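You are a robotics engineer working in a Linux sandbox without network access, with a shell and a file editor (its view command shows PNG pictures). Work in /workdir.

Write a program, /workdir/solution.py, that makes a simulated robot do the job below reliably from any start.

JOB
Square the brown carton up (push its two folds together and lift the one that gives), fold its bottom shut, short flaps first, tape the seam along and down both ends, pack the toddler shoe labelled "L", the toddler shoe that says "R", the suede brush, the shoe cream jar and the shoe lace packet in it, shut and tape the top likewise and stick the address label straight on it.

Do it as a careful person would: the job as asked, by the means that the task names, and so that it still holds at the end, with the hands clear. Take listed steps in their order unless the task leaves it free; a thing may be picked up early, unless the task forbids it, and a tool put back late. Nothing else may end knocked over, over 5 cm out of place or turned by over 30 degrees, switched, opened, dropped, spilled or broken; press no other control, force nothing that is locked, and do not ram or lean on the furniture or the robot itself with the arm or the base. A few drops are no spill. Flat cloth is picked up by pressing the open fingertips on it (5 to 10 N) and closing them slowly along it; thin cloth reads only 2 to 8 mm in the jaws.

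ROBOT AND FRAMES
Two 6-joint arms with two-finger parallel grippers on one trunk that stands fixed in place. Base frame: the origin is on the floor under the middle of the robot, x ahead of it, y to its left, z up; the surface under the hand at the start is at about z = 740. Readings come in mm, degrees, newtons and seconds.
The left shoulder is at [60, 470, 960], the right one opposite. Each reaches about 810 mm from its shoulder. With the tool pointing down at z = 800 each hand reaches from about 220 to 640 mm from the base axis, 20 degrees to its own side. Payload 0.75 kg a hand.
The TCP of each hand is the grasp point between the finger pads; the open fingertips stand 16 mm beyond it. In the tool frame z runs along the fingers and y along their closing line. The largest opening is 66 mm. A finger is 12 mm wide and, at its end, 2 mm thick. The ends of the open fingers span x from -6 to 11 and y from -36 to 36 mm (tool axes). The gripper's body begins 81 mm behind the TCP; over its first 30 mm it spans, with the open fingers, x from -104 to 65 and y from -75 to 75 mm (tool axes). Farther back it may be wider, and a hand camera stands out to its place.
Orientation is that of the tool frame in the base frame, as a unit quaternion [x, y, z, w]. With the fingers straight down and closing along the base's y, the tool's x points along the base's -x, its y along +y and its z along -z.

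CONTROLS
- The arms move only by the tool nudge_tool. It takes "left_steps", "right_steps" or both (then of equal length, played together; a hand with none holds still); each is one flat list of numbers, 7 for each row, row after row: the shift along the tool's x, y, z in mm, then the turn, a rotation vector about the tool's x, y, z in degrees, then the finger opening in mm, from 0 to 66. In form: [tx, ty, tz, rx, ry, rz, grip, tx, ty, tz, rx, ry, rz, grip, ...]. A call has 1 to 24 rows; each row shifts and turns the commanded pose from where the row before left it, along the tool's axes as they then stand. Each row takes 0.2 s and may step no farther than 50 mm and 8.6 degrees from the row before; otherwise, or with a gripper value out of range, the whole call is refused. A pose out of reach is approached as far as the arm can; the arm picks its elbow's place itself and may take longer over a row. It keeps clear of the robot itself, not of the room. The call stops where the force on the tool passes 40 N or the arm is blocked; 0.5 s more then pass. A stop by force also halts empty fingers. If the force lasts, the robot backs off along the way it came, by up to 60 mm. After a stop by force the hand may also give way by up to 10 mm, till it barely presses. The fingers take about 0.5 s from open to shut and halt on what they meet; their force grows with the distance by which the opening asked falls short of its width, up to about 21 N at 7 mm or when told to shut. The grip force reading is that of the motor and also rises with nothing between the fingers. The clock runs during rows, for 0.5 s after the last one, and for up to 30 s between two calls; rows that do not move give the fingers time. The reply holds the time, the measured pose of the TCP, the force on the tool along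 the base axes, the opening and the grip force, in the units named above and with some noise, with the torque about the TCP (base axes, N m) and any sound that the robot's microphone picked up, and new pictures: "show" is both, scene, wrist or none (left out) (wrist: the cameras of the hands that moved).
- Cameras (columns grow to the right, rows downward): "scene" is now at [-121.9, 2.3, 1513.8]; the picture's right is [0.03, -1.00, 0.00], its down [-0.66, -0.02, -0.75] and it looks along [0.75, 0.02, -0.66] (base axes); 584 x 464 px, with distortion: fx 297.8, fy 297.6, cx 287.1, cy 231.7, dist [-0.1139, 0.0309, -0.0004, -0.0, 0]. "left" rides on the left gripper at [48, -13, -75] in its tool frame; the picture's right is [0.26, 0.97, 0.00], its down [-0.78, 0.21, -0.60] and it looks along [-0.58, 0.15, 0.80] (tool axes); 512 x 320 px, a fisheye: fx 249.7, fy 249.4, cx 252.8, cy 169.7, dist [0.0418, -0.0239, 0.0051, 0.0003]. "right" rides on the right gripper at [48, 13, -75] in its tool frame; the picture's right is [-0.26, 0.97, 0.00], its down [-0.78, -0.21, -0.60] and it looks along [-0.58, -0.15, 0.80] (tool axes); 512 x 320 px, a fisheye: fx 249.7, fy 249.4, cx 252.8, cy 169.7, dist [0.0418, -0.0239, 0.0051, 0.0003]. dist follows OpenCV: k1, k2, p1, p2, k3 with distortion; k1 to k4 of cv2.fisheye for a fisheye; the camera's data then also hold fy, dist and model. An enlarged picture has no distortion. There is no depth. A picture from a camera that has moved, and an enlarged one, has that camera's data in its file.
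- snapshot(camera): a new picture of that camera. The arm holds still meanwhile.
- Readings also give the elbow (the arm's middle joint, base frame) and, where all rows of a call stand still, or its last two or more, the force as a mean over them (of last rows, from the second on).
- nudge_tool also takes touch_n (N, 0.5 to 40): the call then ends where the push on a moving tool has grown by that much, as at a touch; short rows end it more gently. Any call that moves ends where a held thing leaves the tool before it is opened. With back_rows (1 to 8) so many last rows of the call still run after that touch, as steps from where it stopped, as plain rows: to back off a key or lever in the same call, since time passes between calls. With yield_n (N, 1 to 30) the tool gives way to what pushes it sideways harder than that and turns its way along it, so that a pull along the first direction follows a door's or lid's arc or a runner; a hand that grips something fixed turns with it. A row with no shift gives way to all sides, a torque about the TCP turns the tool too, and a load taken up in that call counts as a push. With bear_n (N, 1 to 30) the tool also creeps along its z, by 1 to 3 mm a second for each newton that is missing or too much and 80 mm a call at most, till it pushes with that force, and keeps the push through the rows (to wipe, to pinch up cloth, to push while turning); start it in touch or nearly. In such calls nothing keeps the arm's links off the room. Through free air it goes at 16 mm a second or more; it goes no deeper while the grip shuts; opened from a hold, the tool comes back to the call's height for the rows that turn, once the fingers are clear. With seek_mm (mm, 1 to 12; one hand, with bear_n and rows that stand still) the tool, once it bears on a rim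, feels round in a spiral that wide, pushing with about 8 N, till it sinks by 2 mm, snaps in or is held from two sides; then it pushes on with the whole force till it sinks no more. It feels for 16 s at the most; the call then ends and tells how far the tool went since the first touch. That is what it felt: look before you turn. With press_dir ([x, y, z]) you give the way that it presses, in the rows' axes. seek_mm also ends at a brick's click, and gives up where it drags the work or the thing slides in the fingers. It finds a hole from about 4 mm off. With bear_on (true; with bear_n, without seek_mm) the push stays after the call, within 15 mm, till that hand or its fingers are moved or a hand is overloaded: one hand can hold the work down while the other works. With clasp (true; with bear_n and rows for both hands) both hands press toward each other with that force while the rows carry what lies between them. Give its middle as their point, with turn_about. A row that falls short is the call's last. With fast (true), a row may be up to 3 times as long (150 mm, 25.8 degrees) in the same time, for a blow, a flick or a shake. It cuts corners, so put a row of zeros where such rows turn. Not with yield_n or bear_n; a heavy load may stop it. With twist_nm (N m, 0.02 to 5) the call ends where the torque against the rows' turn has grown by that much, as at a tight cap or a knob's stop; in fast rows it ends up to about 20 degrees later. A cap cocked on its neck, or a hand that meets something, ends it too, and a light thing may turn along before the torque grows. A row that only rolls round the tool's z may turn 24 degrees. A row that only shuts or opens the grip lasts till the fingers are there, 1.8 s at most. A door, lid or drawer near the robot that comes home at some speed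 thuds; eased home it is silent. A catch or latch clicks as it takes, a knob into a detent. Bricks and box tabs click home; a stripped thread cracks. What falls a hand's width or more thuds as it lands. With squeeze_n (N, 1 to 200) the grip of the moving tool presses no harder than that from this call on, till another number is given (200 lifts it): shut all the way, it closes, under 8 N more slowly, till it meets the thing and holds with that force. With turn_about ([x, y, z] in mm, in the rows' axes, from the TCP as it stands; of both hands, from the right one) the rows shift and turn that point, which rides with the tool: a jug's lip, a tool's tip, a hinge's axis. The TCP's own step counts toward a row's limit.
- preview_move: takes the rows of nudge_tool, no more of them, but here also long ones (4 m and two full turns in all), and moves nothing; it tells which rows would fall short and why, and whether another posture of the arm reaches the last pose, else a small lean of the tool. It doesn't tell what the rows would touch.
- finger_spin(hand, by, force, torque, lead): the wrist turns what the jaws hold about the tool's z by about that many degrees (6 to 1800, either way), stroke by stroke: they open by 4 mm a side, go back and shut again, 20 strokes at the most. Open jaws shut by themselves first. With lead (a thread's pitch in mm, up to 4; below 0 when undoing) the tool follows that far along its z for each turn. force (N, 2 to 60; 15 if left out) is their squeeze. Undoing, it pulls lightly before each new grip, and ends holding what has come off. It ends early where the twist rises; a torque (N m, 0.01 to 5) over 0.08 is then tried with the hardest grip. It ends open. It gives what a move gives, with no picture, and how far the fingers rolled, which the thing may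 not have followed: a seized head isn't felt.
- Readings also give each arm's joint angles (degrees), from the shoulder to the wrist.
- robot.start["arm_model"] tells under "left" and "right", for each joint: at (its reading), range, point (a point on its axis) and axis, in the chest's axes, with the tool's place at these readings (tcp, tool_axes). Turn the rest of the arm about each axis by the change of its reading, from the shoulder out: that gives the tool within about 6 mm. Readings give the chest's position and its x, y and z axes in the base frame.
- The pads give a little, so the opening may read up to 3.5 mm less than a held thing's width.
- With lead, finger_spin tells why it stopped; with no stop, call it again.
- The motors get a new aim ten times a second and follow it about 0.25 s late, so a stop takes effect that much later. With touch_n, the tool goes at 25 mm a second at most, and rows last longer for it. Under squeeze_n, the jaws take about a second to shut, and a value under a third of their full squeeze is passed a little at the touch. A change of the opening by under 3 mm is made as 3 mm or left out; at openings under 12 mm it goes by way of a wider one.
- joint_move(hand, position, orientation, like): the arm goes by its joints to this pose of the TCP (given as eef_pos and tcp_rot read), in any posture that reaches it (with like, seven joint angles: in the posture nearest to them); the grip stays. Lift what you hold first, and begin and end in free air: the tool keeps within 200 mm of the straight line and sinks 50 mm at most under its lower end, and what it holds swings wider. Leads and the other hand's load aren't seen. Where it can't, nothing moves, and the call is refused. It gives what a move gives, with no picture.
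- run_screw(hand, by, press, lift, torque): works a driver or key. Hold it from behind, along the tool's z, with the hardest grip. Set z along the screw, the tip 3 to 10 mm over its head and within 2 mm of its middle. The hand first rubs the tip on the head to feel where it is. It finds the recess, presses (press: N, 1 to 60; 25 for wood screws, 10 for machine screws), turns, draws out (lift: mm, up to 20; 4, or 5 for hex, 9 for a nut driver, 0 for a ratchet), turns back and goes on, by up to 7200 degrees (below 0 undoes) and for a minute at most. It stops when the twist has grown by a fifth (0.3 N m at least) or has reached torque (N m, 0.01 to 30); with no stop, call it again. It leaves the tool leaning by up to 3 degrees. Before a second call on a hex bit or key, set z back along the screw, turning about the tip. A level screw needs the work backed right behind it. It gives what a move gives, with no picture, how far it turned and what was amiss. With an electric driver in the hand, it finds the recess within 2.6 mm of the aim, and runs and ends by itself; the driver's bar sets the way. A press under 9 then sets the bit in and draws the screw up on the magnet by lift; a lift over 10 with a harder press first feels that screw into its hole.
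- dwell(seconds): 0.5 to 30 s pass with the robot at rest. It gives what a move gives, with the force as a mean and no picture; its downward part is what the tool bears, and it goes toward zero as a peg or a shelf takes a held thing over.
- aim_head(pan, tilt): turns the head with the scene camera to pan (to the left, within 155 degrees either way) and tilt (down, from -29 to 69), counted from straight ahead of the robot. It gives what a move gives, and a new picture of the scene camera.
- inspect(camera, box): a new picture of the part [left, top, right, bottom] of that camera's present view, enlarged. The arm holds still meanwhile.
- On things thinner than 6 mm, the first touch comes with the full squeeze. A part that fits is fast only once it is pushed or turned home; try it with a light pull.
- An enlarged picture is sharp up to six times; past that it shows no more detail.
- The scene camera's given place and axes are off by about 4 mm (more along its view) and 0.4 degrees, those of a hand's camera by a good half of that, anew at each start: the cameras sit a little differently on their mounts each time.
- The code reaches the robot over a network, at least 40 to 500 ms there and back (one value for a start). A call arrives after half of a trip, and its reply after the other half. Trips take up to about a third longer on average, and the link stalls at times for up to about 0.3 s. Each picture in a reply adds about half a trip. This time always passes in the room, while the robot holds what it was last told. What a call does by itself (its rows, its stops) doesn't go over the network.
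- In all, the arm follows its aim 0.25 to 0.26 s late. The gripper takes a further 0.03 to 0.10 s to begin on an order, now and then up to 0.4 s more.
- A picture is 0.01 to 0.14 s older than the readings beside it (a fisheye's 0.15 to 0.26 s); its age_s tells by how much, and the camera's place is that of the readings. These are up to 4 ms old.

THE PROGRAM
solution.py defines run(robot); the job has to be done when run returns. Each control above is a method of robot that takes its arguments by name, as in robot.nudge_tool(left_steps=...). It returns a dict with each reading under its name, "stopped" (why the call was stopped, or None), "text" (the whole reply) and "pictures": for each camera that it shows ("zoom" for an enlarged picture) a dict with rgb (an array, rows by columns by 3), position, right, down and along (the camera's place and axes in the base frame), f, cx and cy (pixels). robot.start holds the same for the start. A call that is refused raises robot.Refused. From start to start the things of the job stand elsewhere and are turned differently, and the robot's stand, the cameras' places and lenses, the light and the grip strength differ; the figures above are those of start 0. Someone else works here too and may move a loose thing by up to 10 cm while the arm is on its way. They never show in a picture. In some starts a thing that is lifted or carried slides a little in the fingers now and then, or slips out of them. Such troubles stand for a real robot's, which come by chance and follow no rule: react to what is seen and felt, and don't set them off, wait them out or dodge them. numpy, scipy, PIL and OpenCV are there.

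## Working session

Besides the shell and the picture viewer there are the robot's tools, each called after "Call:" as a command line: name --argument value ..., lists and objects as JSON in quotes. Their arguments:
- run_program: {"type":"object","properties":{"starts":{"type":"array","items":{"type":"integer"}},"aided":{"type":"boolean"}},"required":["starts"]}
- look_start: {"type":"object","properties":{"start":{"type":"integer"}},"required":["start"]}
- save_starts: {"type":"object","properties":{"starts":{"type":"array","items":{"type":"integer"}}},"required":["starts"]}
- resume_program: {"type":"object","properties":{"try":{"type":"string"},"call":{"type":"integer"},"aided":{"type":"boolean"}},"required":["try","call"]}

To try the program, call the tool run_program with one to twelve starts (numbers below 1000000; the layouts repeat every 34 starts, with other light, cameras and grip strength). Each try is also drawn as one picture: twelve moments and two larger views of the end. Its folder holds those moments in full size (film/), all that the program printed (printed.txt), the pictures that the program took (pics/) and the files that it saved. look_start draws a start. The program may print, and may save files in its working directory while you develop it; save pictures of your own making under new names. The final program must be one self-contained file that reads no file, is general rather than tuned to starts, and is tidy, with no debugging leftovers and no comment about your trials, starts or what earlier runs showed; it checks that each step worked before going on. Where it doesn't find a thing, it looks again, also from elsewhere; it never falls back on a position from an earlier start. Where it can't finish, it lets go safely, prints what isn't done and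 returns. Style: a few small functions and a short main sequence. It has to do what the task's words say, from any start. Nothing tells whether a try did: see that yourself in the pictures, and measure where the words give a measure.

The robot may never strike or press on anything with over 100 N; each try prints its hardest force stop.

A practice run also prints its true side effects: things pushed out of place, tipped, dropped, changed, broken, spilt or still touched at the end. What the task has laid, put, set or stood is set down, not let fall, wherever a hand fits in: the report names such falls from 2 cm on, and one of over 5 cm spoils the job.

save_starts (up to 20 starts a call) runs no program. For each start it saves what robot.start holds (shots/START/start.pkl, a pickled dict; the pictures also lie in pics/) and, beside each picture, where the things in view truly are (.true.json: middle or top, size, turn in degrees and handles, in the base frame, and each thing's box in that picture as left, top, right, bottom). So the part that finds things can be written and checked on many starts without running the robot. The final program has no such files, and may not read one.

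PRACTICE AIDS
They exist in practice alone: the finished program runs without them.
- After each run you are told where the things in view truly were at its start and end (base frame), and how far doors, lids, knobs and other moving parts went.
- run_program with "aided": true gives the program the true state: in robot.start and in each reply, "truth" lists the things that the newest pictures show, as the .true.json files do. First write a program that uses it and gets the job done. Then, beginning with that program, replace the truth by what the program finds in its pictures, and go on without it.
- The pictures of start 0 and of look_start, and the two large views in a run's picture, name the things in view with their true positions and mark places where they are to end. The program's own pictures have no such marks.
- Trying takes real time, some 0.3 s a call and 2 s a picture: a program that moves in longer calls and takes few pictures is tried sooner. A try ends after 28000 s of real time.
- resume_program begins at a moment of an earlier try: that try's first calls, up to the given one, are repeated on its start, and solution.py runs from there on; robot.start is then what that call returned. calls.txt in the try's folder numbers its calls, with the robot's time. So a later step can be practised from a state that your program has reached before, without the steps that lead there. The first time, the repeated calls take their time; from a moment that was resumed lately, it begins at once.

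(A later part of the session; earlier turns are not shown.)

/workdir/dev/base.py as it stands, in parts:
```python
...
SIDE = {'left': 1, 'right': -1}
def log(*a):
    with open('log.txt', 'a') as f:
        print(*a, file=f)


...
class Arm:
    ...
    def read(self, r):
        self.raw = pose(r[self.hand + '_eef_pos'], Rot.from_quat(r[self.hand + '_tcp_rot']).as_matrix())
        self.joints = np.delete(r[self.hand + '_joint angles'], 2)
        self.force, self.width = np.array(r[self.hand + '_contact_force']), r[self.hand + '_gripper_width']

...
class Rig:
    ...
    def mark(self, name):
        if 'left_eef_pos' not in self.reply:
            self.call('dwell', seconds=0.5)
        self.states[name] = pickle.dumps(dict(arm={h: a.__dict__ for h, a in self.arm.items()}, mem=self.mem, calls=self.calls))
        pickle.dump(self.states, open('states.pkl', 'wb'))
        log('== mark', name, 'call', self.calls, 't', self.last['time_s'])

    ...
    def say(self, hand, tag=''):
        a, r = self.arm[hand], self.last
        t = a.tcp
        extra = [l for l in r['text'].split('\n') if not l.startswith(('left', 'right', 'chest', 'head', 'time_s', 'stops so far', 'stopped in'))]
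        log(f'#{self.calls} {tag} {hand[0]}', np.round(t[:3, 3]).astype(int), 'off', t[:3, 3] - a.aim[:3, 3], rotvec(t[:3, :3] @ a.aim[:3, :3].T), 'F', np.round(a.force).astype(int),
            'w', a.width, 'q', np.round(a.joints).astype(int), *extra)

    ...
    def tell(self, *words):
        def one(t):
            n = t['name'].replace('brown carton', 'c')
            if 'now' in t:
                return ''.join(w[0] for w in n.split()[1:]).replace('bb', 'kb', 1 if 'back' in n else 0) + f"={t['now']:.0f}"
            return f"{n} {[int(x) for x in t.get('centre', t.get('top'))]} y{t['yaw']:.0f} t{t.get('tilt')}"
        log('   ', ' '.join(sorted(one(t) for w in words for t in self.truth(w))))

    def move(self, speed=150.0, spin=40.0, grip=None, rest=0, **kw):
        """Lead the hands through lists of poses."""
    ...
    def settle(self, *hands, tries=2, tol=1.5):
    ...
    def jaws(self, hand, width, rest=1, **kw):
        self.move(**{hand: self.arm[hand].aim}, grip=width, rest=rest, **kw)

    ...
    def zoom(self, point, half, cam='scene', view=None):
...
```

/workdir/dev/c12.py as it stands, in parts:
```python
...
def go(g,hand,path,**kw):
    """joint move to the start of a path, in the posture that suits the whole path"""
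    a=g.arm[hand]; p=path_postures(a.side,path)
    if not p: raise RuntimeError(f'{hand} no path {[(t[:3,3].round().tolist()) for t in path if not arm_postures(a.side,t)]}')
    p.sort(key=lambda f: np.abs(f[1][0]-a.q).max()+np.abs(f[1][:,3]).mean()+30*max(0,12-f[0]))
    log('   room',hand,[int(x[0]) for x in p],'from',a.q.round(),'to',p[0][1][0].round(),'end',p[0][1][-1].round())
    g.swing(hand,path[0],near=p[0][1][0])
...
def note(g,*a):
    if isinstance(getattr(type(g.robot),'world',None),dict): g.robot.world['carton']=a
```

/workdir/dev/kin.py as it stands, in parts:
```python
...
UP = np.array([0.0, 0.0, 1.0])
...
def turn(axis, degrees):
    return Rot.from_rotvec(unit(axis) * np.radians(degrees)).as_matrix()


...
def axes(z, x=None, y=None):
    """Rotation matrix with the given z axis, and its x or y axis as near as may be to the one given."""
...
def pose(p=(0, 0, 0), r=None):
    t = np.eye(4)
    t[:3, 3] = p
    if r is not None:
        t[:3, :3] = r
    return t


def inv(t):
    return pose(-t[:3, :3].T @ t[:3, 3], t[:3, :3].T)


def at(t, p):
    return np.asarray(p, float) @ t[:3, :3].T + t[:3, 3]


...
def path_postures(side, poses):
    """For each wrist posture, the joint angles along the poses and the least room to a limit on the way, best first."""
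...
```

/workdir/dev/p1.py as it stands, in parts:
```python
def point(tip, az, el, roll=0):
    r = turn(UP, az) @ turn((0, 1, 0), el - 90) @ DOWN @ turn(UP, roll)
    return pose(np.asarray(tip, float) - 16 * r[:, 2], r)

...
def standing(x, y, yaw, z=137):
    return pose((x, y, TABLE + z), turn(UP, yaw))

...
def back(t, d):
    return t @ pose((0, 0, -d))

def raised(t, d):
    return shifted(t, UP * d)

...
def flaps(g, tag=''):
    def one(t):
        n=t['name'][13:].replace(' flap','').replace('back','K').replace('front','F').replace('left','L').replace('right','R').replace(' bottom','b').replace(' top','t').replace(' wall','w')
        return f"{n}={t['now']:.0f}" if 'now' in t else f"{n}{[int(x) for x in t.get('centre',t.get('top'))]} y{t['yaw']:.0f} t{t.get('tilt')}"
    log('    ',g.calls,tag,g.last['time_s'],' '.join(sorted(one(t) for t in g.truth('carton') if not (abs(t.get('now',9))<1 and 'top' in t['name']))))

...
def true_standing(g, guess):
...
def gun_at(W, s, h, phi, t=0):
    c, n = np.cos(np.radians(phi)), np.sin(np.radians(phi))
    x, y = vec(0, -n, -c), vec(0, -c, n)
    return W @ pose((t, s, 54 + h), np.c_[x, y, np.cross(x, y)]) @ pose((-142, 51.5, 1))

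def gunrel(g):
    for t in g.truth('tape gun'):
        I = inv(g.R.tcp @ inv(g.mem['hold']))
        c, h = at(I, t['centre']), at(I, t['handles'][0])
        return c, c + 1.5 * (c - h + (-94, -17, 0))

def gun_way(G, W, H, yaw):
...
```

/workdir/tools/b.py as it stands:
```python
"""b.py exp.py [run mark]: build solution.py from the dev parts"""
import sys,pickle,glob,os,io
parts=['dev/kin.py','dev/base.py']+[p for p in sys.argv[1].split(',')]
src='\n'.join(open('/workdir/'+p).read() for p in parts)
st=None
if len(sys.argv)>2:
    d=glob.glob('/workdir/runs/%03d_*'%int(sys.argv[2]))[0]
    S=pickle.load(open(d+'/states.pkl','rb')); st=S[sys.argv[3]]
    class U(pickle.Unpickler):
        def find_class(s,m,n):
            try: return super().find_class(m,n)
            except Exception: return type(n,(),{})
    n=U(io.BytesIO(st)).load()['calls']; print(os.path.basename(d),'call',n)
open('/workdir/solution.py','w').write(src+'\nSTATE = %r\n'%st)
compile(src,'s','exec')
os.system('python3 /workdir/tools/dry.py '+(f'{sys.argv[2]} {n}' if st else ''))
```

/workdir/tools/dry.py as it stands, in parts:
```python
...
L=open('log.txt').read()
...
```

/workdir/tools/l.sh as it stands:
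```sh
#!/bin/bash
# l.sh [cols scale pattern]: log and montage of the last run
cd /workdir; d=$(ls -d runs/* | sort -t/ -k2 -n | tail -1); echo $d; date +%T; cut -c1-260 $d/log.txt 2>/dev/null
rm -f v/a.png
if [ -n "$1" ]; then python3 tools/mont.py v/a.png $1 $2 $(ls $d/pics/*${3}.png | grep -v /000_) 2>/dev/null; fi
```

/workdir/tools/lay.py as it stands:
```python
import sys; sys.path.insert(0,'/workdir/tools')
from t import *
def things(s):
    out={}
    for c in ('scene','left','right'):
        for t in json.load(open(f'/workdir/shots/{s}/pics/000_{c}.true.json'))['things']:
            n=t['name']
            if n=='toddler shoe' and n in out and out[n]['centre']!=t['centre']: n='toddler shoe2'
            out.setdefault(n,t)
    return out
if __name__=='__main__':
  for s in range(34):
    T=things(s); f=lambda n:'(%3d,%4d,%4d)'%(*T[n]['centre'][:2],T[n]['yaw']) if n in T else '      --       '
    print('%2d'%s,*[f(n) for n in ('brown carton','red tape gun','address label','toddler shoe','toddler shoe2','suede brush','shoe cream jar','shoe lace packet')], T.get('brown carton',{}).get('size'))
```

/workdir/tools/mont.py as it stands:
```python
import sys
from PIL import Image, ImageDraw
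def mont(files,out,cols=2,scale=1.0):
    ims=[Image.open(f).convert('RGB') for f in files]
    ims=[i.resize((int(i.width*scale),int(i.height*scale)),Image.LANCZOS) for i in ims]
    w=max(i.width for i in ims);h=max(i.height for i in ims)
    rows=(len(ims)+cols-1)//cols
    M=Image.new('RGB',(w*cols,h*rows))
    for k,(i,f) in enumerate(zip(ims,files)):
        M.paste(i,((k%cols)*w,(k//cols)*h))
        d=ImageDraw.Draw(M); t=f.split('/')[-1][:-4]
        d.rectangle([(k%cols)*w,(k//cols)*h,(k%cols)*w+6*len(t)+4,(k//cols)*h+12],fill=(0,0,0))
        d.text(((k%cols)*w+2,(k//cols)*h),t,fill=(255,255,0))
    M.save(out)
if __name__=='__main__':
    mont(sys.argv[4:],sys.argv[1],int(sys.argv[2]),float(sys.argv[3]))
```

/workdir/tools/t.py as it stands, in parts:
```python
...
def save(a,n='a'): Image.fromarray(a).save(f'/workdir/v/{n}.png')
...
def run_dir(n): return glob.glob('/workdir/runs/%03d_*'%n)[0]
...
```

View /workdir/v/a.png

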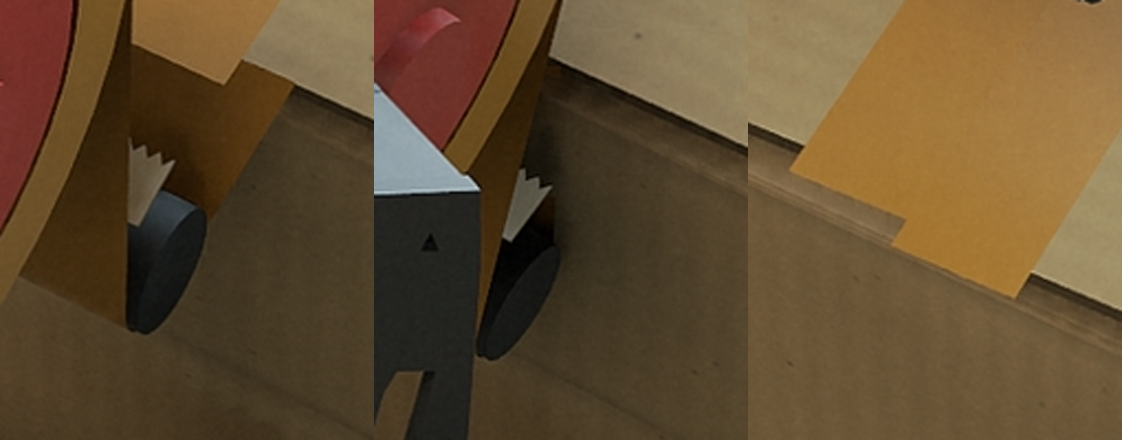

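```bash
cd /workdir && cat > dev/m.py <<'E'
def main(g):
    W = standing(376, -26, 62); note(g, W)
    T = lambda s, h, phi, t=0: gun_at(W, s, h, phi, t) @ g.mem['hold']
    look = lambda s, h=0: g.zoom(at(W, (0, s, 54 + h)), 80)
    def step(*keys, speed=30):
        g.move(right=[T(*k) for k in keys], speed=speed, spin=20, rest=1, show='scene')
        p = at(inv(W) @ g.R.tcp @ inv(g.mem['hold']), (142, -51.5, -1)) - (0, 0, 54)
        log('  #', g.calls, keys[-1], 'roller t,s,h', p, 'F', W[:3, :3].T @ g.R.force, 'w', g.R.width, 'q', g.R.joints.round(), gunrel(g) and gunrel(g)[1])
    step((60, 4, 20), (122, 4, 35), (152, 8, 50), speed=40)
    step((152, -12, 80)); look(120, -20)
    g.mark('corner')
    step((122, -16, 80)); look(120, -20)
    step((122, -56, 80)); look(120, -30)
    g.mark('down')
    step((180, -60, 78)); look(120, -30)
    step((128, -62, 75), (130, -66, 55)); look(120, -30)
    step((132, -68, 40)); look(120, -30)
    step((134, -70, 28)); look(120, -30)
    step((185, -70, 30), (180, 30, 10), (60, 70, 10), speed=80); look(120, -20); flaps(g)
E
python3 tools/b.py $(cat P),dev/m.py 47 half
```

```text
dry ok

047_start12 call 125
```

Call:
resume_program --try "047_start12" --call 125 --aided true

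```text
start 12: the program ran to its end; ended at 307 s after 21 calls; force stops 0; side effects: pc carton back bottom is still touched; pc gun is still touched; picture: runs/048_start12/film.png
truly, at the start (base frame, mm): brown carton middle [441.0, 100.0, 742.0], turned -90.0 degrees; toddler shoe middle [371.0, 385.0, 762.0], turned 0.0 degrees; brown carton inside top [396.0, 100.0, 828.0], turned -90.0 degrees; toddler shoe middle [669.0, 396.0, 762.0], turned -71.0 degrees; suede brush middle [504.0, 267.0, 754.0], turned -34.0 degrees; shoe cream jar middle [558.0, 453.0, 759.0], turned -73.0 degrees; shoe lace packet middle [606.0, 263.0, 751.0], turned -88.0 degrees; address label middle [511.0, -450.0, 815.0], turned -90.0 degrees; brown carton back bottom flap middle [347.0, -70.0, 752.0], turned to 0.0 degrees (shut 90.0, open 0.0); brown carton back wall middle [441.0, -70.0, 752.0], turned to 178.0 degrees (shut 90.0, open 0.0); brown carton front bottom flap middle [347.0, 100.0, 742.0], turned to 0.0 degrees (shut 90.0, open 0.0); brown carton back top flap middle [535.0, -70.0, 752.0], turned to 0.0 degrees (shut 90.0, open 0.0); brown carton left bottom flap middle [351.0, 135.0, 749.0], turned to 0.0 degrees (shut 90.0, open 0.0); brown carton left wall middle [441.0, 135.0, 749.0], turned to 2.0 degrees (shut 90.0, open 0.0); red tape gun middle [455.0, -298.0, 769.0], turned 5.0 degrees; brown carton front top flap middle [535.0, 100.0, 742.0], turned to 0.0 degrees (shut 90.0, open 0.0)
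truly, at the end (base frame, mm): brown carton middle [341.0, -108.0, 876.0], turned -26.0 degrees; toddler shoe middle [371.0, 385.0, 762.0], turned 0.0 degrees; brown carton inside top [379.0, -30.0, 921.0], turned -26.0 degrees; toddler shoe middle [669.0, 396.0, 762.0], turned -71.0 degrees; suede brush middle [504.0, 268.0, 754.0], turned -34.0 degrees; shoe cream jar middle [558.0, 453.0, 759.0], turned -73.0 degrees; shoe lace packet middle [610.0, 263.0, 751.0], turned -82.0 degrees; address label middle [511.0, -450.0, 815.0], turned -90.0 degrees; brown carton back bottom flap middle [404.0, 6.0, 927.0], turned to 89.9 degrees (shut 90.0, open 0.0); brown carton back wall middle [424.0, 44.0, 876.0], turned to 92.3 degrees (shut 90.0, open 0.0); red tape gun middle [347.0, -10.0, 1152.0], turned -25.0 degrees; brown carton right bottom flap middle [453.0, -66.0, 923.0], turned to 89.7 degrees (shut 90.0, open 0.0); brown carton left bottom flap middle [311.0, 2.0, 923.0], turned to 89.7 degrees (shut 90.0, open 0.0); brown carton front bottom flap middle [360.0, -69.0, 927.0], turned to 89.6 degrees (shut 90.0, open 0.0); brown carton right wall middle [491.0, -86.0, 876.0], turned to 87.7 degrees (shut 90.0, open 0.0); brown carton back top flap middle [423.0, 43.0, 783.0], turned to 1.7 degrees (shut 90.0, open 0.0)
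truly, parts that move: brown carton back bottom flap turns from 90 (shut) to 0 (open) degrees: 0 at the start, -1.4 to 90.1 on the way, 89.9 at the end; brown carton back wall turns from 90 (shut) to 0 (open) degrees: 178 at the start, 92.3 to 178 on the way, 92.3 at the end; brown carton front bottom flap turns from 90 (shut) to 0 (open) degrees: 0 at the start, 0 to 90.3 on the way, 89.6 at the end; brown carton back top flap turns from 90 (shut) to 0 (open) degrees: 0 at the start, 0 to 2.4 on the way, 1.7 at the end; brown carton left bottom flap turns from 90 (shut) to 0 (open) degrees: 0 at the start, 0 to 90 on the way, 89.7 at the end; brown carton left wall turns from 90 (shut) to 0 (open) degrees: 2 at the start, 2 to 87.7 on the way, 87.7 at the end; brown carton front top flap turns from 90 (shut) to 0 (open) degrees: 0 at the start, -1.9 to 2.2 on the way, 0.3 at the end; brown carton right bottom flap turns from 90 (shut) to 0 (open) degrees: 85.1 at the start, 85.1 to 90 on the way, 89.7 at the end
```

```bash
cd /workdir && tools/l.sh 4 0.6 zoom
```

```text
runs/048_start12
00:01:34
  # 127 (152, 8, 50) roller t,s,h [ -0.4 152.1   7.1] F [-8.8 -7.6 -6.4] w 21.8 q [ 99.  24.  74. -67.  66.  32.] [ 4.   1.8 -1.1]
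  # 128 (152, -12, 80) roller t,s,h [ -1.4 151.9 -11.3] F [-6.4 -7.  -2.2] w 21.8 q [106.  45.  68. -86.  80.  30.] [ 2.5 -0.2 -1.2]
== mark corner call 130 t 278.3
  # 131 (122, -16, 80) roller t,s,h [ -1.4 130.7 -15.3] F [ 8.  12.5 -7.9] w 21.8 q [104.  41.  76. -88.  78.  34.] [ 4.1 -3.   0. ]
  # 133 (122, -56, 80) roller t,s,h [ -0.4 130.  -58.7] F [-1.8  2.5 -0.8] w 21.8 q [104.  46.  77. -89.  77.  39.] [ 4.8 -3.5 -2.1]
== mark down call 135 t 285.2
  # 136 (180, -60, 78) roller t,s,h [  0.7 178.7 -59.5] F [ -9.1 -10.   -1.5] w 22.1 q [108.  53.  61. -85.  81.  32.] [ 3.  -2.6 -1.3]
  # 138 (130, -66, 55) roller t,s,h [  0.2 129.3 -63.9] F [ 8.6  7.9 -6.6] w 22.1 q [ 99.  29.  85. -77.  64.  46.] [ 4.2 -5.8 -0.1]
  # 140 (132, -68, 40) roller t,s,h [ -1.  131.8 -68.2] F [ 8.4  7.5 -5.2] w 22.1 q [ 93.  19.  91. -69.  53.  48.] [ 4.8 -2.8 -0.4]
  # 142 (134, -70, 28) roller t,s,h [  1.4 146.2 -63.8] F [ 7.8  9.9 -1.3] w 22.1 q [ 87.  12.  94. -60.  42.  47.] [ 5.5 -2.6  0.2]
  # 144 (60, 70, 10) roller t,s,h [ 2.5 60.  74.8] F [-0.1  0.8 -8.5] w 22.1 q [62.  4. 76. -7. 47. -2.] [ 3.7 -2.5 -0.5]
     145  305.4 Fb=90 Kb=90 Kt=2 Kw=92 Lb=90 Rb=90 Rw=88 [341, -108, 876] y-26 t90 inside[379, -30, 921] y-26 tNone
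== mark end call 146 t 307.2
```

View /workdir/v/a.png

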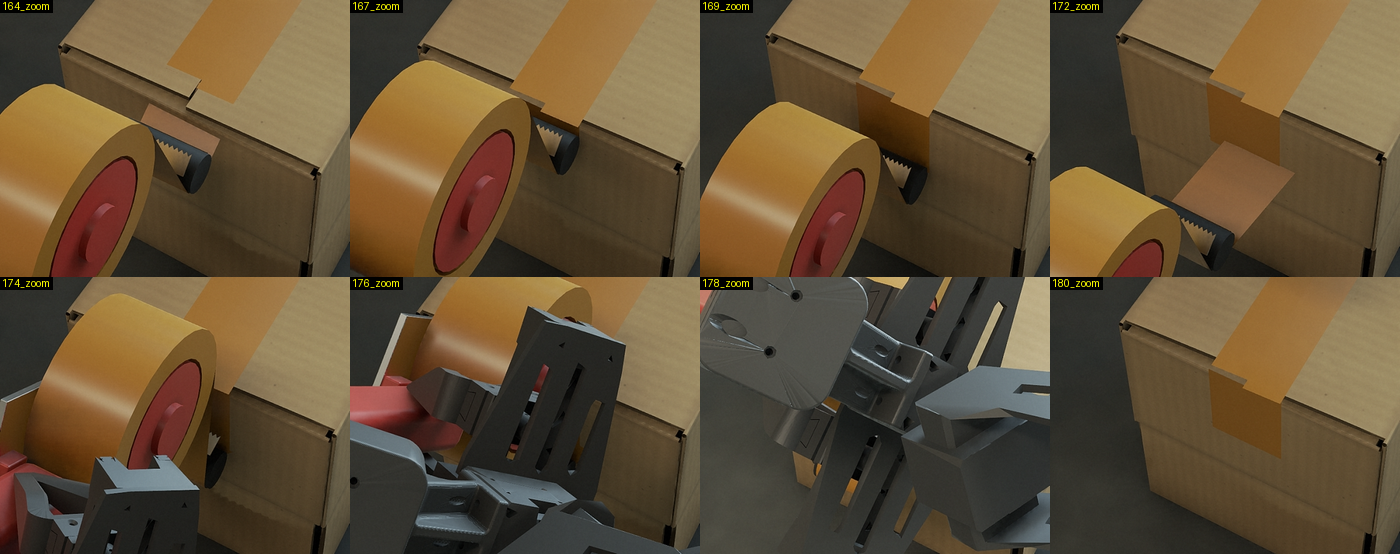

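```bash
cd /workdir
cat > /tmp/r8.py <<'E'
import sys; sys.path.insert(0,'/workdir/tools')
from t import *
DOWN = axes(-UP, x=(-1, 0, 0))
exec(open('/workdir/dev/p1.py').read())
import col
def clasp(K, side, el, gap, roll):
    return K @ point((side * (88.5 + gap), 0, 0), 90 + 90 * side, el, roll)
for (x,y,yaw) in ((379,-30,64),(400,30,70)):
  for d in (1,-1):
    for side in (1,-1):
      for roll in (180,0):
        P=[]
        for psi in np.linspace(0,180,19):
            K=pose((x,y,842+68*np.sin(np.radians(psi))**.5),turn(UP,yaw)@turn((1,0,0),d*psi))
            P.append(clasp(K,side,35*np.cos(np.radians(psi)),0,roll))
        f=path_postures(side,P)
        print(x,y,d,side,roll,[(int(r),t[0].round().astype(int).tolist(),t[9].round().astype(int).tolist(),t[-1].round().astype(int).tolist()) for r,t in f if r>-10])
E
python3 /tmp/r8.py 2>&1 | grep -v Warn; python3 tools/lay.py
```

```text
379 -30 1 1 180 [(6, [31, 45, 77, -119, -68, -116], [27, 52, 77, -90, -90, -39], [31, 45, 77, -119, -68, 64])]
379 -30 1 1 0 [(10, [31, 45, 77, 61, 68, -116], [27, 52, 77, 90, 90, -39], [31, 45, 77, 61, 68, 64])]
379 -30 1 -1 180 [(13, [45, 17, 135, -33, -29, -161], [42, 26, 142, -23, -79, -85], [45, 17, 135, -33, -29, 19])]
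379 -30 1 -1 0 []
379 -30 -1 1 180 [(10, [31, 45, 77, 61, 68, 64], [27, 52, 77, 90, 90, -39], [31, 45, 77, 61, 68, -116])]
379 -30 -1 1 0 [(6, [31, 45, 77, -119, -68, 64], [27, 52, 77, -90, -90, -39], [31, 45, 77, -119, -68, -116])]
379 -30 -1 -1 180 []
379 -30 -1 -1 0 [(13, [45, 17, 135, -33, -29, 19], [42, 26, 142, -23, -79, -85], [45, 17, 135, -33, -29, -161])]
400 30 1 1 180 [(7, [24, 39, 89, -117, -66, -122], [19, 46, 89, -91, -91, -45], [24, 39, 89, -117, -66, 58])]
400 30 1 1 0 [(18, [24, 39, 89, 63, 66, -122], [19, 46, 89, 89, 91, -45], [24, 39, 89, 63, 66, 58])]
400 30 1 -1 180 [(15, [45, 24, 120, -52, -26, -146], [42, 31, 127, -30, -70, -79], [45, 24, 120, -52, -26, 34])]
400 30 1 -1 0 [(-8, [45, 24, 120, 128, 26, -146], [42, 31, 127, 150, 70, -79], [45, 24, 120, 128, 26, 34])]
400 30 -1 1 180 [(18, [24, 39, 89, 63, 66, 58], [19, 46, 89, 89, 91, -45], [24, 39, 89, 63, 66, -122])]
400 30 -1 1 0 [(7, [24, 39, 89, -117, -66, 58], [19, 46, 89, -91, -91, -45], [24, 39, 89, -117, -66, -122])]
400 30 -1 -1 180 [(-8, [45, 24, 120, 128, 26, 34], [42, 31, 127, 150, 70, -79], [45, 24, 120, 128, 26, -146])]
400 30 -1 -1 0 [(15, [45, 24, 120, -52, -26, 34], [42, 31, 127, -30, -70, -79], [45, 24, 120, -52, -26, -146])]
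 0       --              --              --        (495, 393,  10) (397, 305,  -2) (623, 498, 156) (760, 372,  80) (566, 298, -78) None
 1 (491,  50, -90)       --        (561,-500, -90) (421, 335,   0) (442, 242,-177) (556, 344,   0) (688, 317,-165) (557, 415,  34) [240.0, 101.0, 4.0]
 2 (345,  90, -76)       --        (431,-477, -77) (372, 405, -15) (340, 291, -21) (561, 193, 132) (507, 426, 123) (598, 303,  82) [240.0, 101.0, 4.0]
 3 (425,  62, -85)       --        (584,-511,-126) (529, 390, -32) (398, 285,  -4) (543, 228, 167) (646, 190,  45) (730, 298, -54) [240.0, 101.0, 4.0]
 4 (379,  73, -84)       --        (438,-505, -74) (437, 442,  31) (357, 272,  12) (537, 288, -42) (568, 185, 160) (672, 327, 176) [240.0, 101.0, 4.0]
 5       --        (455,-198,   5) (511,-350, -90) (371, 485,   0) (508, 403,  88) (619, 366,-153) (494, 570,  88) (649, 442,-176) None
 6 (395,  34,-105)       --        (557,-560,-104) (336, 232,  -6) (511, 263,   8) (564,  72,  70) (409, 382,-106) (690, 264, 150) [240.0, 101.0, 4.0]
 7 (441, 200, -90) (455,-198,   5) (511,-350, -90) (371, 485,   0) (330, 391, -23) (506, 379,-109) (595, 498,-172) (680, 501,-179) [240.0, 101.0, 4.0]
 8 (491, 150, -90) (505,-248,   5) (561,-400, -90) (421, 435,   0) (421, 345,   0) (459, 537,-103) (709, 463,  49) (643, 372, 168) [240.0, 101.0, 4.0]
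 9       --        (505,-248,   5) (561,-400, -90) (421, 435,   0) (421, 345,   0) (604, 336,  19) (395, 525, -80) (614, 521, -98) None
10 (441,   0, -90)       --        (511,-550, -90) (371, 285,   0) (371, 195,   0) (623, 100,  63) (675, 202, -39) (554, 365, -57) [240.0, 101.0, 4.0]
11 (491, 150, -90)       --        (561,-400, -90) (421, 435,   0) (628, 525,  92) (641, 346, -95) (717, 429,-109) (546, 458, 126) [240.0, 101.0, 4.0]
12 (441, 100, -90) (455,-298,   5) (511,-450, -90) (371, 385,   0) (669, 396, -71) (504, 267, -34) (558, 453, -73) (606, 263, -88) [240.0, 101.0, 4.0]
13 (441, 150, -90)       --        (511,-400, -90) (371, 435,   0) (371, 345,   0) (600, 522, -69) (493, 466, 170) (631, 392,  68) [240.0, 101.0, 4.0]
14       --        (455,-298,   5) (511,-450, -90) (371, 385,   0) (524, 276,  19) (663, 342, -45) (418, 470,-177) (545, 447,-123) None
15 (421,  76, -75)       --        (551,-480, -88) (454, 350,  -2) (429, 449,  -6) (308, 328,-126) (618, 338, -11) (612, 243,-119) [240.0, 101.0, 4.0]
16 (389,  16, -92)       --        (558,-518,-120) (383, 346, -19) (383, 211, 157) (559, 191,-104) (645, 308,-124) (527, 397,  84) [240.0, 101.0, 4.0]
17 (487, 167, -83) (587,-212,  -2) (565,-377, -82) (471, 487, -13) (789, 499,-165) (712, 225,-114) (647, 489,  27) (510, 348,  -4) [240.0, 101.0, 4.0]
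18       --              --        (444,-560, -98) (316, 316,  21) (344, 214,  -2) (655, 150, 149) (483, 209,-144) (584, 358,  87) None
19       --              --        (414,-578, -99) (366, 306,  -3) (350, 192, -10) (627, 211, -73) (625, 339,  15) (547, 274, -93) None
20 (476, 123, -86)       --        (386,-451, -82) (401, 458,   1) (411, 307, -12) (598, 312,  35) (542, 537, -61) (706, 307, 142) [240.0, 101.0, 4.0]
21 (334,  26, -93)       --        (435,-533,-111) (320, 361, -11) (432, 228, -20) (583, 221,  65) (586, 415,  91) (494, 435, -28) [240.0, 101.0, 4.0]
22 (406,  71, -89)       --        (602,-538, -60) (349, 369,  -9) (366, 276,   0) (504, 261,-102) (492, 434, 140) (605, 307, 111) [240.0, 101.0, 4.0]
23 (441, 100, -90) (455,-298,   5) (511,-450, -90) (371, 385,   0) (371, 295,   0) (659, 282,-126) (436, 478, -21) (559, 353, 167) [240.0, 101.0, 4.0]
24       --              --        (567,-492, -66) (394, 437,   9) (393, 271,  -8) (624, 122,  85) (644, 299,  54) (512, 348, -65) None
25 (422,  32, -79)       --        (427,-526, -96) (366, 342,   8) (395, 237,-166) (477, 441,  47) (713, 240, 134) (612, 304,  35) [240.0, 101.0, 4.0]
26 (372, 187, -74)       --        (547,-385, -77) (338, 497,  13) (432, 395,  12) (608, 415,-145) (506, 504,  15) (624, 562, -92) [240.0, 101.0, 4.0]
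27 (290, 147, -79) (418,-230,  12) (556,-433, -81) (334, 442,   8) (390, 352,  10) (433, 541, -50) (569, 262,  17) (618, 419, 128) [240.0, 101.0, 4.0]
28       --        (474,-173,  -8) (524,-363,-122) (440, 502, -11) (339, 399,   8) (439, 605, 167) (321, 572, -20) (555, 435,  75) None
29       --        (456,-154,  -1) (394,-378,-116) (348, 482, -11) (586, 264,  94) (485, 428, 140) (406, 583, 140) (600, 451, 154) None
30 (441, 100, -90)       --        (511,-450, -90) (371, 385,   0) (319, 288, -24) (505, 342,  87) (602, 464,-139) (679, 367, 139) [240.0, 101.0, 4.0]
31 (349, 162, -75)       --        (613,-485, -57) (356, 356,   7) (528, 272,   4) (695, 306,  32) (345, 466,-153) (527, 447,  57) [240.0, 101.0, 4.0]
32 (412, 116, -66)       --        (496,-479, -86) (350, 399,  28) (371, 295,   0) (608, 399, -96) (527, 351, -49) (486, 472,  38) [240.0, 101.0, 4.0]
33       --        (455,-298,   5) (511,-450, -90) (371, 385,   0) (371, 295,   0) (554, 350, -65) (624, 152, 173) (670, 313, 178) None
```

```bash
cd /workdir && cat > dev/p2.py <<'E'
def put_gun(g, G, W, yaw):
    H = g.mem['hold']
    up, way = gun_way(G, W, H, yaw)
    g.move(right=[raised(way[-1], 70), way[1], way[0]], speed=120, spin=35); g.settle('right')
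    g.move(right=up[-1], speed=50)
    g.R.burden = np.zeros(4)
    g.move(right=up[::-1], speed=80, spin=25, rest=1, show='scene'); g.tell('gun')
    g.jaws('right', 45, rest=2)
    g.move(right=[raised(back(up[0], 40), 10), raised(back(up[0], 40), 100)], show='scene'); g.tell('gun')

def flip(g, W, d=1, squeeze=12):
    def K(psi):
        return raised(W @ pose((0, 0, -35), turn((1, 0, 0), d * psi)), np.interp(psi, [0, 12, 40, 140, 168, 180], [0, 45, 72, 72, 36, 5]))
    def hand(side, psi, gap):
        return K(psi) @ point((side * (88.5 + gap), 0, 0), 90 + 90 * side, 35 * np.cos(np.radians(psi)), 180)
    both = lambda f: {h: f(s) for h, s in SIDE.items()}
    arc = [0, 4, 8, 12] + list(range(20, 165, 10)) + [168, 174, 180]
    for h, s in SIDE.items():
        go(g, h, [raised(hand(s, 0, 70), 130), hand(s, 0, 25)] + [hand(s, a, 0) for a in arc])
    g.move(**both(lambda s: hand(s, 0, 20)), grip=60, rest=1); g.settle(*SIDE)
    g.move(**both(lambda s: hand(s, 0, -squeeze)), speed=25, rest=1, show='scene'); g.say('left'); g.say('right'); flaps(g)
    for part in (arc[1:7], arc[7:12], arc[12:17], arc[17:]):
        g.move(**both(lambda s: [hand(s, a, -squeeze) for a in part]), speed=70, spin=30, show='scene'); g.say('left'); g.say('right'); flaps(g)
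    g.move(**both(lambda s: raised(hand(s, 180, -squeeze), -20)), speed=30, rest=1, show='scene'); g.say('left'); g.say('right'); flaps(g)
    g.move(**both(lambda s: raised(hand(s, 180, 25), -16)), speed=30)
    g.move(**both(lambda s: raised(hand(s, 180, 70), 130)), show='scene'); flaps(g)
E
echo -n "dev/c12.py,dev/p1.py,dev/p2.py" > P
cat > dev/m.py <<'E'
def main(g):
    W = standing(379, -30, 64); note(g, W, {k: 90 for k in ('+x', '-x', '+y', '-y')})
    g.move(left=[raised(g.L.aim, 40), back(raised(g.L.aim, 60), 100)])
    put_gun(g, pose((455, -298, 769), turn(UP, 5)), W, -20)
    g.mark('back')
    W = true_standing(g, W); note(g, W, {k: 90 for k in ('+x', '-x', '+y', '-y')})
    flip(g, W)
E
python3 tools/b.py $(cat P),dev/m.py 48 end
```

```text
JUMP right [ 33.3  21.8 133.5 -88.3  19.  -60.4] [  31.9   23.5  136.5 -108.7   19.4  -43.1]
JUMP right [  33.2   11.2  143.8 -105.9   19.1  -48.2] [ 33.4   4.8 142.2 -83.3  18.3 -71.8]
JUMP right [ 33.4   4.8 142.2 -83.3  18.3 -71.8] [ 33.5  -1.  140.6 -61.9  20.9 -94.3]
dry ok
room left [5, -69] from [  25.   29.   72. -122.  -86.  -97.] to [  23.   34.   71. -125.  -84. -104.] end [  31.   45.   77. -119.  -69.   65.] room right [2, -24] from [  33.   -6.  137.  -44.   23. -113.] to [ 39. -16. 141. -99. -21. -95.] end [ 45.  16. 135. -34. -29.  20.]
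048_start12 call 146
```

Call:
resume_program --try "048_start12" --call 146 --aided true

```text
start 12: the program ran to its end; ended at 361 s after 23 calls; force stops 2, the hardest at 43 N; side effects: none; picture: runs/049_start12/film.png
truly, at the start (base frame, mm): brown carton middle [441.0, 100.0, 742.0], turned -90.0 degrees; toddler shoe middle [371.0, 385.0, 762.0], turned 0.0 degrees; brown carton inside top [396.0, 100.0, 828.0], turned -90.0 degrees; toddler shoe middle [669.0, 396.0, 762.0], turned -71.0 degrees; suede brush middle [504.0, 267.0, 754.0], turned -34.0 degrees; shoe cream jar middle [558.0, 453.0, 759.0], turned -73.0 degrees; shoe lace packet middle [606.0, 263.0, 751.0], turned -88.0 degrees; address label middle [511.0, -450.0, 815.0], turned -90.0 degrees; brown carton back bottom flap middle [347.0, -70.0, 752.0], turned to 0.0 degrees (shut 90.0, open 0.0); brown carton back wall middle [441.0, -70.0, 752.0], turned to 178.0 degrees (shut 90.0, open 0.0); brown carton front bottom flap middle [347.0, 100.0, 742.0], turned to 0.0 degrees (shut 90.0, open 0.0); brown carton back top flap middle [535.0, -70.0, 752.0], turned to 0.0 degrees (shut 90.0, open 0.0); brown carton left bottom flap middle [351.0, 135.0, 749.0], turned to 0.0 degrees (shut 90.0, open 0.0); brown carton left wall middle [441.0, 135.0, 749.0], turned to 2.0 degrees (shut 90.0, open 0.0); red tape gun middle [455.0, -298.0, 769.0], turned 5.0 degrees; brown carton front top flap middle [535.0, 100.0, 742.0], turned to 0.0 degrees (shut 90.0, open 0.0)
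truly, at the end (base frame, mm): brown carton middle [320.0, -75.0, 876.0], turned -27.0 degrees; toddler shoe middle [371.0, 385.0, 762.0], turned 0.0 degrees; brown carton inside top [360.0, 3.0, 921.0], turned -27.0 degrees; toddler shoe middle [669.0, 396.0, 762.0], turned -71.0 degrees; suede brush middle [504.0, 268.0, 754.0], turned -34.0 degrees; shoe cream jar middle [558.0, 453.0, 759.0], turned -73.0 degrees; shoe lace packet middle [610.0, 263.0, 751.0], turned -82.0 degrees; address label middle [511.0, -450.0, 815.0], turned -90.0 degrees; brown carton back bottom flap middle [385.0, 39.0, 927.0], turned to 89.7 degrees (shut 90.0, open 0.0); brown carton back wall middle [405.0, 77.0, 876.0], turned to 92.3 degrees (shut 90.0, open 0.0); brown carton front bottom flap middle [340.0, -36.0, 927.0], turned to 89.6 degrees (shut 90.0, open 0.0); brown carton right bottom flap middle [433.0, -33.0, 923.0], turned to 89.7 degrees (shut 90.0, open 0.0); brown carton left bottom flap middle [292.0, 36.0, 923.0], turned to 89.7 degrees (shut 90.0, open 0.0); brown carton right wall middle [471.0, -54.0, 876.0], turned to 87.7 degrees (shut 90.0, open 0.0); brown carton front top flap middle [320.0, -75.0, 783.0], turned to 0.1 degrees (shut 90.0, open 0.0); brown carton left wall middle [254.0, 57.0, 876.0], turned to 87.7 degrees (shut 90.0, open 0.0)
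truly, parts that move: brown carton back bottom flap turns from 90 (shut) to 0 (open) degrees: 0 at the start, 0 to 89.9 on the way, 89.7 at the end; brown carton back wall turns from 90 (shut) to 0 (open) degrees: 178 at the start, 92.3 to 178 on the way, 92.3 at the end; brown carton front bottom flap turns from 90 (shut) to 0 (open) degrees: 0 at the start, 0 to 89.8 on the way, 89.6 at the end; brown carton back top flap turns from 90 (shut) to 0 (open) degrees: 0 at the start, 0 to 0 on the way, 0 at the end; brown carton left bottom flap turns from 90 (shut) to 0 (open) degrees: 0 at the start, 0 to 89.7 on the way, 89.7 at the end; brown carton left wall turns from 90 (shut) to 0 (open) degrees: 2 at the start, 2 to 87.7 on the way, 87.7 at the end; brown carton front top flap turns from 90 (shut) to 0 (open) degrees: 0 at the start, -1 to 0.5 on the way, 0.1 at the end; brown carton right bottom flap turns from 90 (shut) to 0 (open) degrees: 89.9 at the start, 89.7 to 89.9 on the way, 89.7 at the end
```

```bash
cd /workdir && tools/l.sh; cat tools/mont.py
```

```text
runs/049_start12
00:09:00
    red tape gun [459, -297, 769] y4 t0
    red tape gun [459, -297, 769] y4 t0
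== mark back call 155 t 328.6
     156  330.0 Fb=90 Kb=90 Kw=92 Lb=90 Rb=90 [341, -108, 876] y-26 t90 inside[379, -31, 921] y-26 tNone
   room left [5, -70] from [  25.   29.   72. -122.  -86.  -97.] to [  23.   34.   71. -125.  -84. -104.] end [  31.   45.   77. -119.  -69.   65.]
   room right [2, -24] from [  33.   -6.  137.  -44.   23. -113.] to [ 39. -17. 141. -99. -21. -95.] end [ 45.  16. 135. -34. -29.  20.]
#162  l [436  65 850] off [17.7 15.3 -1.3] [ 0.3 -1.5  1.1] F [ 0 18  2] w 59.5 q [  32   45   78 -121  -69 -114]
#162  r [ 336 -124  840] off [ -3.7 -12.  -10.9] [-2.2  0.3 -0.2] F [-13 -20   3] w 59.8 q [  44   18  134  -32  -27 -163]
     162  340.1 Fb=90 Kb=90 Kw=92 Lb=90 Lw=88 Rb=90 Rw=88 [343, -105, 876] y-26 t90 inside[380, -27, 922] y-26 tNone
#163  l [441  70 917] off [18.5 21.1 -2.8] [ 0.6 -1.7  1.4] F [-6 21  2] w 59.5 q [  29   55   53 -117  -99  -68]
#163  r [ 341 -118  913] off [-1.9 -3.7 -6.6] [-1.2 -0.8  0.9] F [ -7 -14   3] w 59.8 q [  32   16  130  -66  -49 -104]
     163  343.7 Fb=90 Kb=90 Kw=92 Lb=90 Lw=88 Rb=90 Rw=88 [346, -97, 881] y-26 t88 inside[385, -22, 928] y-26 tNone
#164  l [436  67 915] off [16.1 14.7  0.5] [ 0.1 -1.2  2. ] F [16  6 -6] w 59.5 q [ 27  50  79 -91 -91 -39]
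#164  r [ 343 -119  914] off [ 4.3 -5.1  0.3] [-0.4 -0.5 -0.8] F [  0 -10   7] w 58.5 q [ 40  26 140 -20 -75 -86]
     164  346.6 Fb=90 Kb=90 Kw=92 Lb=90 Lw=88 Rb=90 Rw=88 [337, -97, 876] y-25 t90 inside[373, -18, 921] y-25 tNone
#165  l [431  67 918] off [16.4 14.3 -1.4] [ 0.4 -1.2  2.1] F [ 6 11 -5] w 59.5 q [ 30  32  98 -94 -61  12]
#165  r [ 333 -115  916] off [-1.8 -4.3 -3.5] [-0.9 -0.   0.2] F [ -6 -11  -8] w 59.8 q [ 56  10 139  18 -38 -54]
     165  349.6 Fb=90 Kb=90 Kw=92 Lb=90 Lw=88 Rb=90 Rw=88 [309, -84, 876] y-29 t90 inside[351, -8, 921] y-29 tNone
#166 STOP stopped in row 7 (right hand): the force on the tool passed its limit at 43 N (the reading l [444  77 882] off [25.9 27.7 26.1] [ -7.7 -17.1   1.7] F [ 7 -2 -2] w 59.5 q [  30   36   89 -113  -61   45]
#166 STOP stopped in row 7 (right hand): the force on the tool passed its limit at 43 N (the reading r [ 341 -102  924] off [ 1.3  9.1 68. ] [ -3.5 -20.9   1.4] F [2 1 3] w 59.8 q [ 51   7 134  -2 -23 -21]
#166  l [444  77 882] off [0. 0. 0.] [0. 0. 0.] F [ 7 -2 -2] w 59.5 q [  30   36   89 -113  -61   45]
#166  r [ 341 -102  924] off [0. 0. 0.] [0. 0. 0.] F [2 1 3] w 59.8 q [ 51   7 134  -2 -23 -21]
     166  351.8 Fb=90 Kb=90 Kw=92 Lb=90 Lw=88 Rb=90 Rw=88 [319, -73, 876] y-27 t90 inside[358, 4, 921] y-27 tNone
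#167 STOP stopped in row 9 (right hand): the force on the tool passed its limit at 40 N (the reading l [453  81 875] off [34.5 31.6 38.6] [ -4.3 -12.8   2.4] F [ 4 -1 -1] w 59.5 q [  29   39   85 -117  -63   53]
#167 STOP stopped in row 9 (right hand): the force on the tool passed its limit at 40 N (the reading r [347 -98 925] off [ 6.8 13.9 88.8] [  2.2 -16.7   1.5] F [ 1 -1  0] w 59.8 q [ 48   9 133 -15 -27  -5]
#167  l [453  81 875] off [0. 0. 0.] [0. 0. 0.] F [ 4 -1 -1] w 59.5 q [  29   39   85 -117  -63   53]
#167  r [347 -98 925] off [0. 0. 0.] [0. 0. 0.] F [ 1 -1  0] w 59.8 q [ 48   9 133 -15 -27  -5]
     167  354.4 Fb=90 Ft=-1 Kb=90 Kw=92 Lb=90 Lw=88 Rb=90 Rw=88 [324, -68, 876] y-26 t90 inside[363, 10, 921] y-26 tNone
     169  360.8 Fb=90 Kb=90 Kw=92 Lb=90 Lw=88 Rb=90 Rw=88 [320, -75, 876] y-27 t90 inside[360, 3, 921] y-27 tNone
== mark end call 169 t 360.8
import sys
from PIL import Image, ImageDraw
def mont(files,out,cols=2,scale=1.0):
    ims=[Image.open(f).convert('RGB') for f in files]
    ims=[i.resize((int(i.width*scale),int(i.height*scale)),Image.LANCZOS) for i in ims]
    w=max(i.width for i in ims);h=max(i.height for i in ims)
    rows=(len(ims)+cols-1)//cols
    M=Image.new('RGB',(w*cols,h*rows))
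    for k,(i,f) in enumerate(zip(ims,files)):
        M.paste(i,((k%cols)*w,(k//cols)*h))
        d=ImageDraw.Draw(M); t=f.split('/')[-1][:-4]
        d.rectangle([(k%cols)*w,(k//cols)*h,(k%cols)*w+6*len(t)+4,(k//cols)*h+12],fill=(0,0,0))
        d.text(((k%cols)*w+2,(k//cols)*h),t,fill=(255,255,0))
    M.save(out)
if __name__=='__main__':
    mont(sys.argv[4:],sys.argv[1],int(sys.argv[2]),float(sys.argv[3]))
```

```bash
cd /workdir && ls runs/049_start12/pics runs/049_start12/film | tr '\n' ' '; python3 - <<'E'
import sys; sys.path.insert(0,'/workdir/tools')
from t import *
fs=sorted(glob.glob(run_dir(49)+'/pics/*scene.png'))[-7:-3]
save(np.hstack([cv2.resize(np.array(Image.open(f).convert('RGB'))[170:330,220:380],None,fx=2.2,fy=2.2,interpolation=cv2.INTER_CUBIC) for f in fs]))
E
grep -n -i "clasp\|def main" -A0 runs/021_start12/solution.py | head; sed -n '/def main/,$p' runs/021_start12/solution.py | cut -c1-220 | head -30; cut -c1-200 runs/021_start12/log.txt
```

```text
runs/049_start12/film: 00_261s.png 01_277s.png 02_315s.png 03_325s.png 04_329s.png 05_330s.png 06_344s.png 07_347s.png 08_350s.png 09_352s.png 10_361s.png 11_361s.png  runs/049_start12/pics: 193_scene.json 193_scene.png 195_scene.json 195_scene.png 196_scene.json 196_scene.png 202_scene.json 202_scene.png 203_scene.json 203_scene.png 204_scene.json 204_scene.png 205_scene.json 205_scene.png 206_scene.json 206_scene.png 207_scene.json 207_scene.png 209_scene.json 209_scene.png 383:def clasp_hand(s,psi,gap,point=(0,0,0),lean=35,flip=1):
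--
393:def main(g):
--
397:    H=lambda s,gap: clasp_hand(s,-70,gap,(0,0,10),25,-1)
--
404:    g.mark('clasp')
def main(g):
    K=pose((455.5,104,828),turn(UP,8))
    K1=pose((400,-40,915))
    Ks=[shifted(K,UP*40),K1]+[K1@pose(r=turn((0,1,0),a)) for a in range(10,91,10)]
    H=lambda s,gap: clasp_hand(s,-70,gap,(0,0,10),25,-1)
    g.move(right=shifted(g.R.aim,vec(0,-120,130)),left=shifted(g.L.aim,vec(0,150,50)),grip=66)
    for h,s in SIDE.items():
        go(g,h,[shifted(K@H(s,25),UP*120),K@H(s,25)]+[k@H(s,0) for k in Ks])
    g.move(left=K@H(1,15),right=K@H(-1,15),rest=1); g.settle('left','right')
    for gap in (4,-2,-8):
        g.move(left=K@H(1,gap),right=K@H(-1,gap),speed=20,rest=1); g.say('left'); g.say('right'); walls(g)
    g.mark('clasp')
    for k in [shifted(K,UP*z) for z in (10,40)]+[blend(shifted(K,UP*40),K1,s) for s in (.5,1)]+[K1@pose(r=turn((0,1,0),a)) for a in (45,90)]:
        g.move(left=k@H(1,-8),right=k@H(-1,-8),speed=100,rest=2); g.say('left'); g.say('right'); walls(g)
    g.zoom(vec(400,-40,880),250)

STATE = b'\x80\x04\x95\xbf\n\x00\x00\x00\x00\x00\x00}\x94(\x8c\x03arm\x94}\x94(\x8c\x04left\x94}\x94(\x8c\x04hand\x94\x8c\x04left\x94\x8c\x04side\x94K\x01\x8c\x04zero\x94\x8c\x16numpy._core.multiarray\x94\x8c\x0c_reconst
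   room left [30, -82]
   room right [22, -77]
#40  l [432 245 839] off [ 2.2  5.  -0.9] [-0.2  0.   0.3] F [-6  8  4] w 65.3 q [ 14  36 136 132  74 -65]
#40  r [472 -39 838] off [ 3.7 -5.2 -2.6] [ 0.   0.3 -0.6] F [-4 -7  1] w 65.8 q [ 33  48  97 133  58 -47]
     [('left ', [440, 224, 829], 86.7), ('right', [477, -17, 830], 86.7), ('back ', [460, 100, 916], 93.3)]
#41  l [437 243 840] off [ 5.9  8.7 -0.6] [ 0.  -0.2  1.2] F [-7 13  6] w 65.8 q [ 14  36 136 133  73 -65]
#41  r [477 -38 839] off [  9.2 -10.3  -1. ] [-0.   0.2 -1.3] F [ -5 -14   4] w 65.8 q [ 33  48  97 133  57 -47]
     [('right', [483, -17, 832], 88.7), ('left ', [445, 223, 829], 88.7), ('back ', [464, 102, 917], 91.3)]
#42  l [440 242 839] off [ 8.1 13.5 -1.1] [-0.  -0.3  2.1] F [-9 18  9] w 65.3 q [ 15  37 135 135  73 -65]
#42  r [484 -40 840] off [ 16.8 -17.4   0.1] [-0.2  0.1 -2.4] F [ -5 -19   4] w 65.5 q [ 33  48  96 134  56 -47]
     [('right', [490, -18, 833], 87.9), ('left ', [449, 222, 829], 87.9), ('back ', [470, 101, 918], 92.1)]
== mark clasp call 42 t 82.5
#43  l [439 241 842] off [ 7.7 12.6 -7.9] [0.9 0.4 2.1] F [  1  12 -11] w 66.0 q [ 15  35 136 135  71 -64]
#43  r [484 -40 850] off [ 17.3 -17.4  -0.1] [-0.3  0.2 -2.5] F [ 7 -9 -6] w 65.5 q [ 33  47  96 133  55 -46]
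     [('left ', [448, 222, 831], 86.1), ('right', [491, -18, 843], 86.1), ('back ', [470, 100, 924], 93.9)]
#44  l [437 239 872] off [ 5.2 10.5 -8.3] [1.  1.  1.7] F [  3  11 -12] w 66.0 q [ 15  28 138 133  67 -60]
#44  r [484 -41 877] off [ 17.1 -18.8  -3.3] [-0.3  0.6 -3.2] F [ 9 -8 -6] w 65.5 q [ 33  42  98 132  53 -43]
     [('left ', [445, 220, 860], 86.1), ('right', [490, -19, 870], 86.1), ('back ', [469, 98, 952], 93.9)]
#45  l [418 174 890] off [  5.3  15.9 -13.7] [1.4 1.9 2.3] F [-2 15 -9] w 66.0 q [ 28  24 135 141  60 -57]
#45  r [ 442 -109  896] off [ 11.3 -14.4  -7.3] [-0.5  1.6 -2.5] F [  6 -10  -5] w 65.5 q [ 29  31 119 136  59 -50]
     [('left ', [425, 154, 879], 86.4), ('right', [449, -88, 889], 86.4), ('back ', [439, 32, 970], 93.6)]
#46  l [406 104 910] off [ 12.   17.  -17.3] [2.  2.  2.8] F [-1 20 -9] w 66.0 q [ 38  23 128 146  51 -54]
#46  r [ 405 -180  918] off [ 11.  -13.2  -9.3] [-0.4  1.9 -3. ] F [  7 -14  -5] w 65.5 q [ 23  19 136 136  63 -53]
     [('right', [413, -160, 910], 86.4), ('left ', [412, 84, 899], 86.5), ('back ', [415, -39, 991], 93.6)]
#47  l [404  89 922] off [-0.1  2.1 -6.5] [1.  0.4 0.6] F [-6  4  0] w 65.8 q [ 35  20 117 106  39  19]
#47  r [ 405 -169  922] off [ 0.7 -2.9 -6.3] [-0.7  0.6 -0.4] F [-6 -2  2] w 65.5 q [ 20  16 124 101  53  16]
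     [('right', [399, -145, 900], 60.1), ('left ', [377, 86, 827], 60.1), ('back ', [390, -46, 948], 119.9)]
#48  l [413  88 917] off [ 0.3  1.4 -4.2] [ 0.4 -0.1  0.4] F [-6  4  4] w 65.8 q [ 29  29 102  81  57  79]
#48  r [ 411 -169  913] off [-1.2 -3.  -8.3] [-0.8  0.5 -0.2] F [-7 -4  2] w 65.5 q [ 16  26 108  80  69  72]
     [('right', [353, -137, 891], 60.4), ('left ', [377, 97, 828], 60.4), ('back ', [366, -40, 944], 119.6)]
== mark end call 50 t 96.6
```

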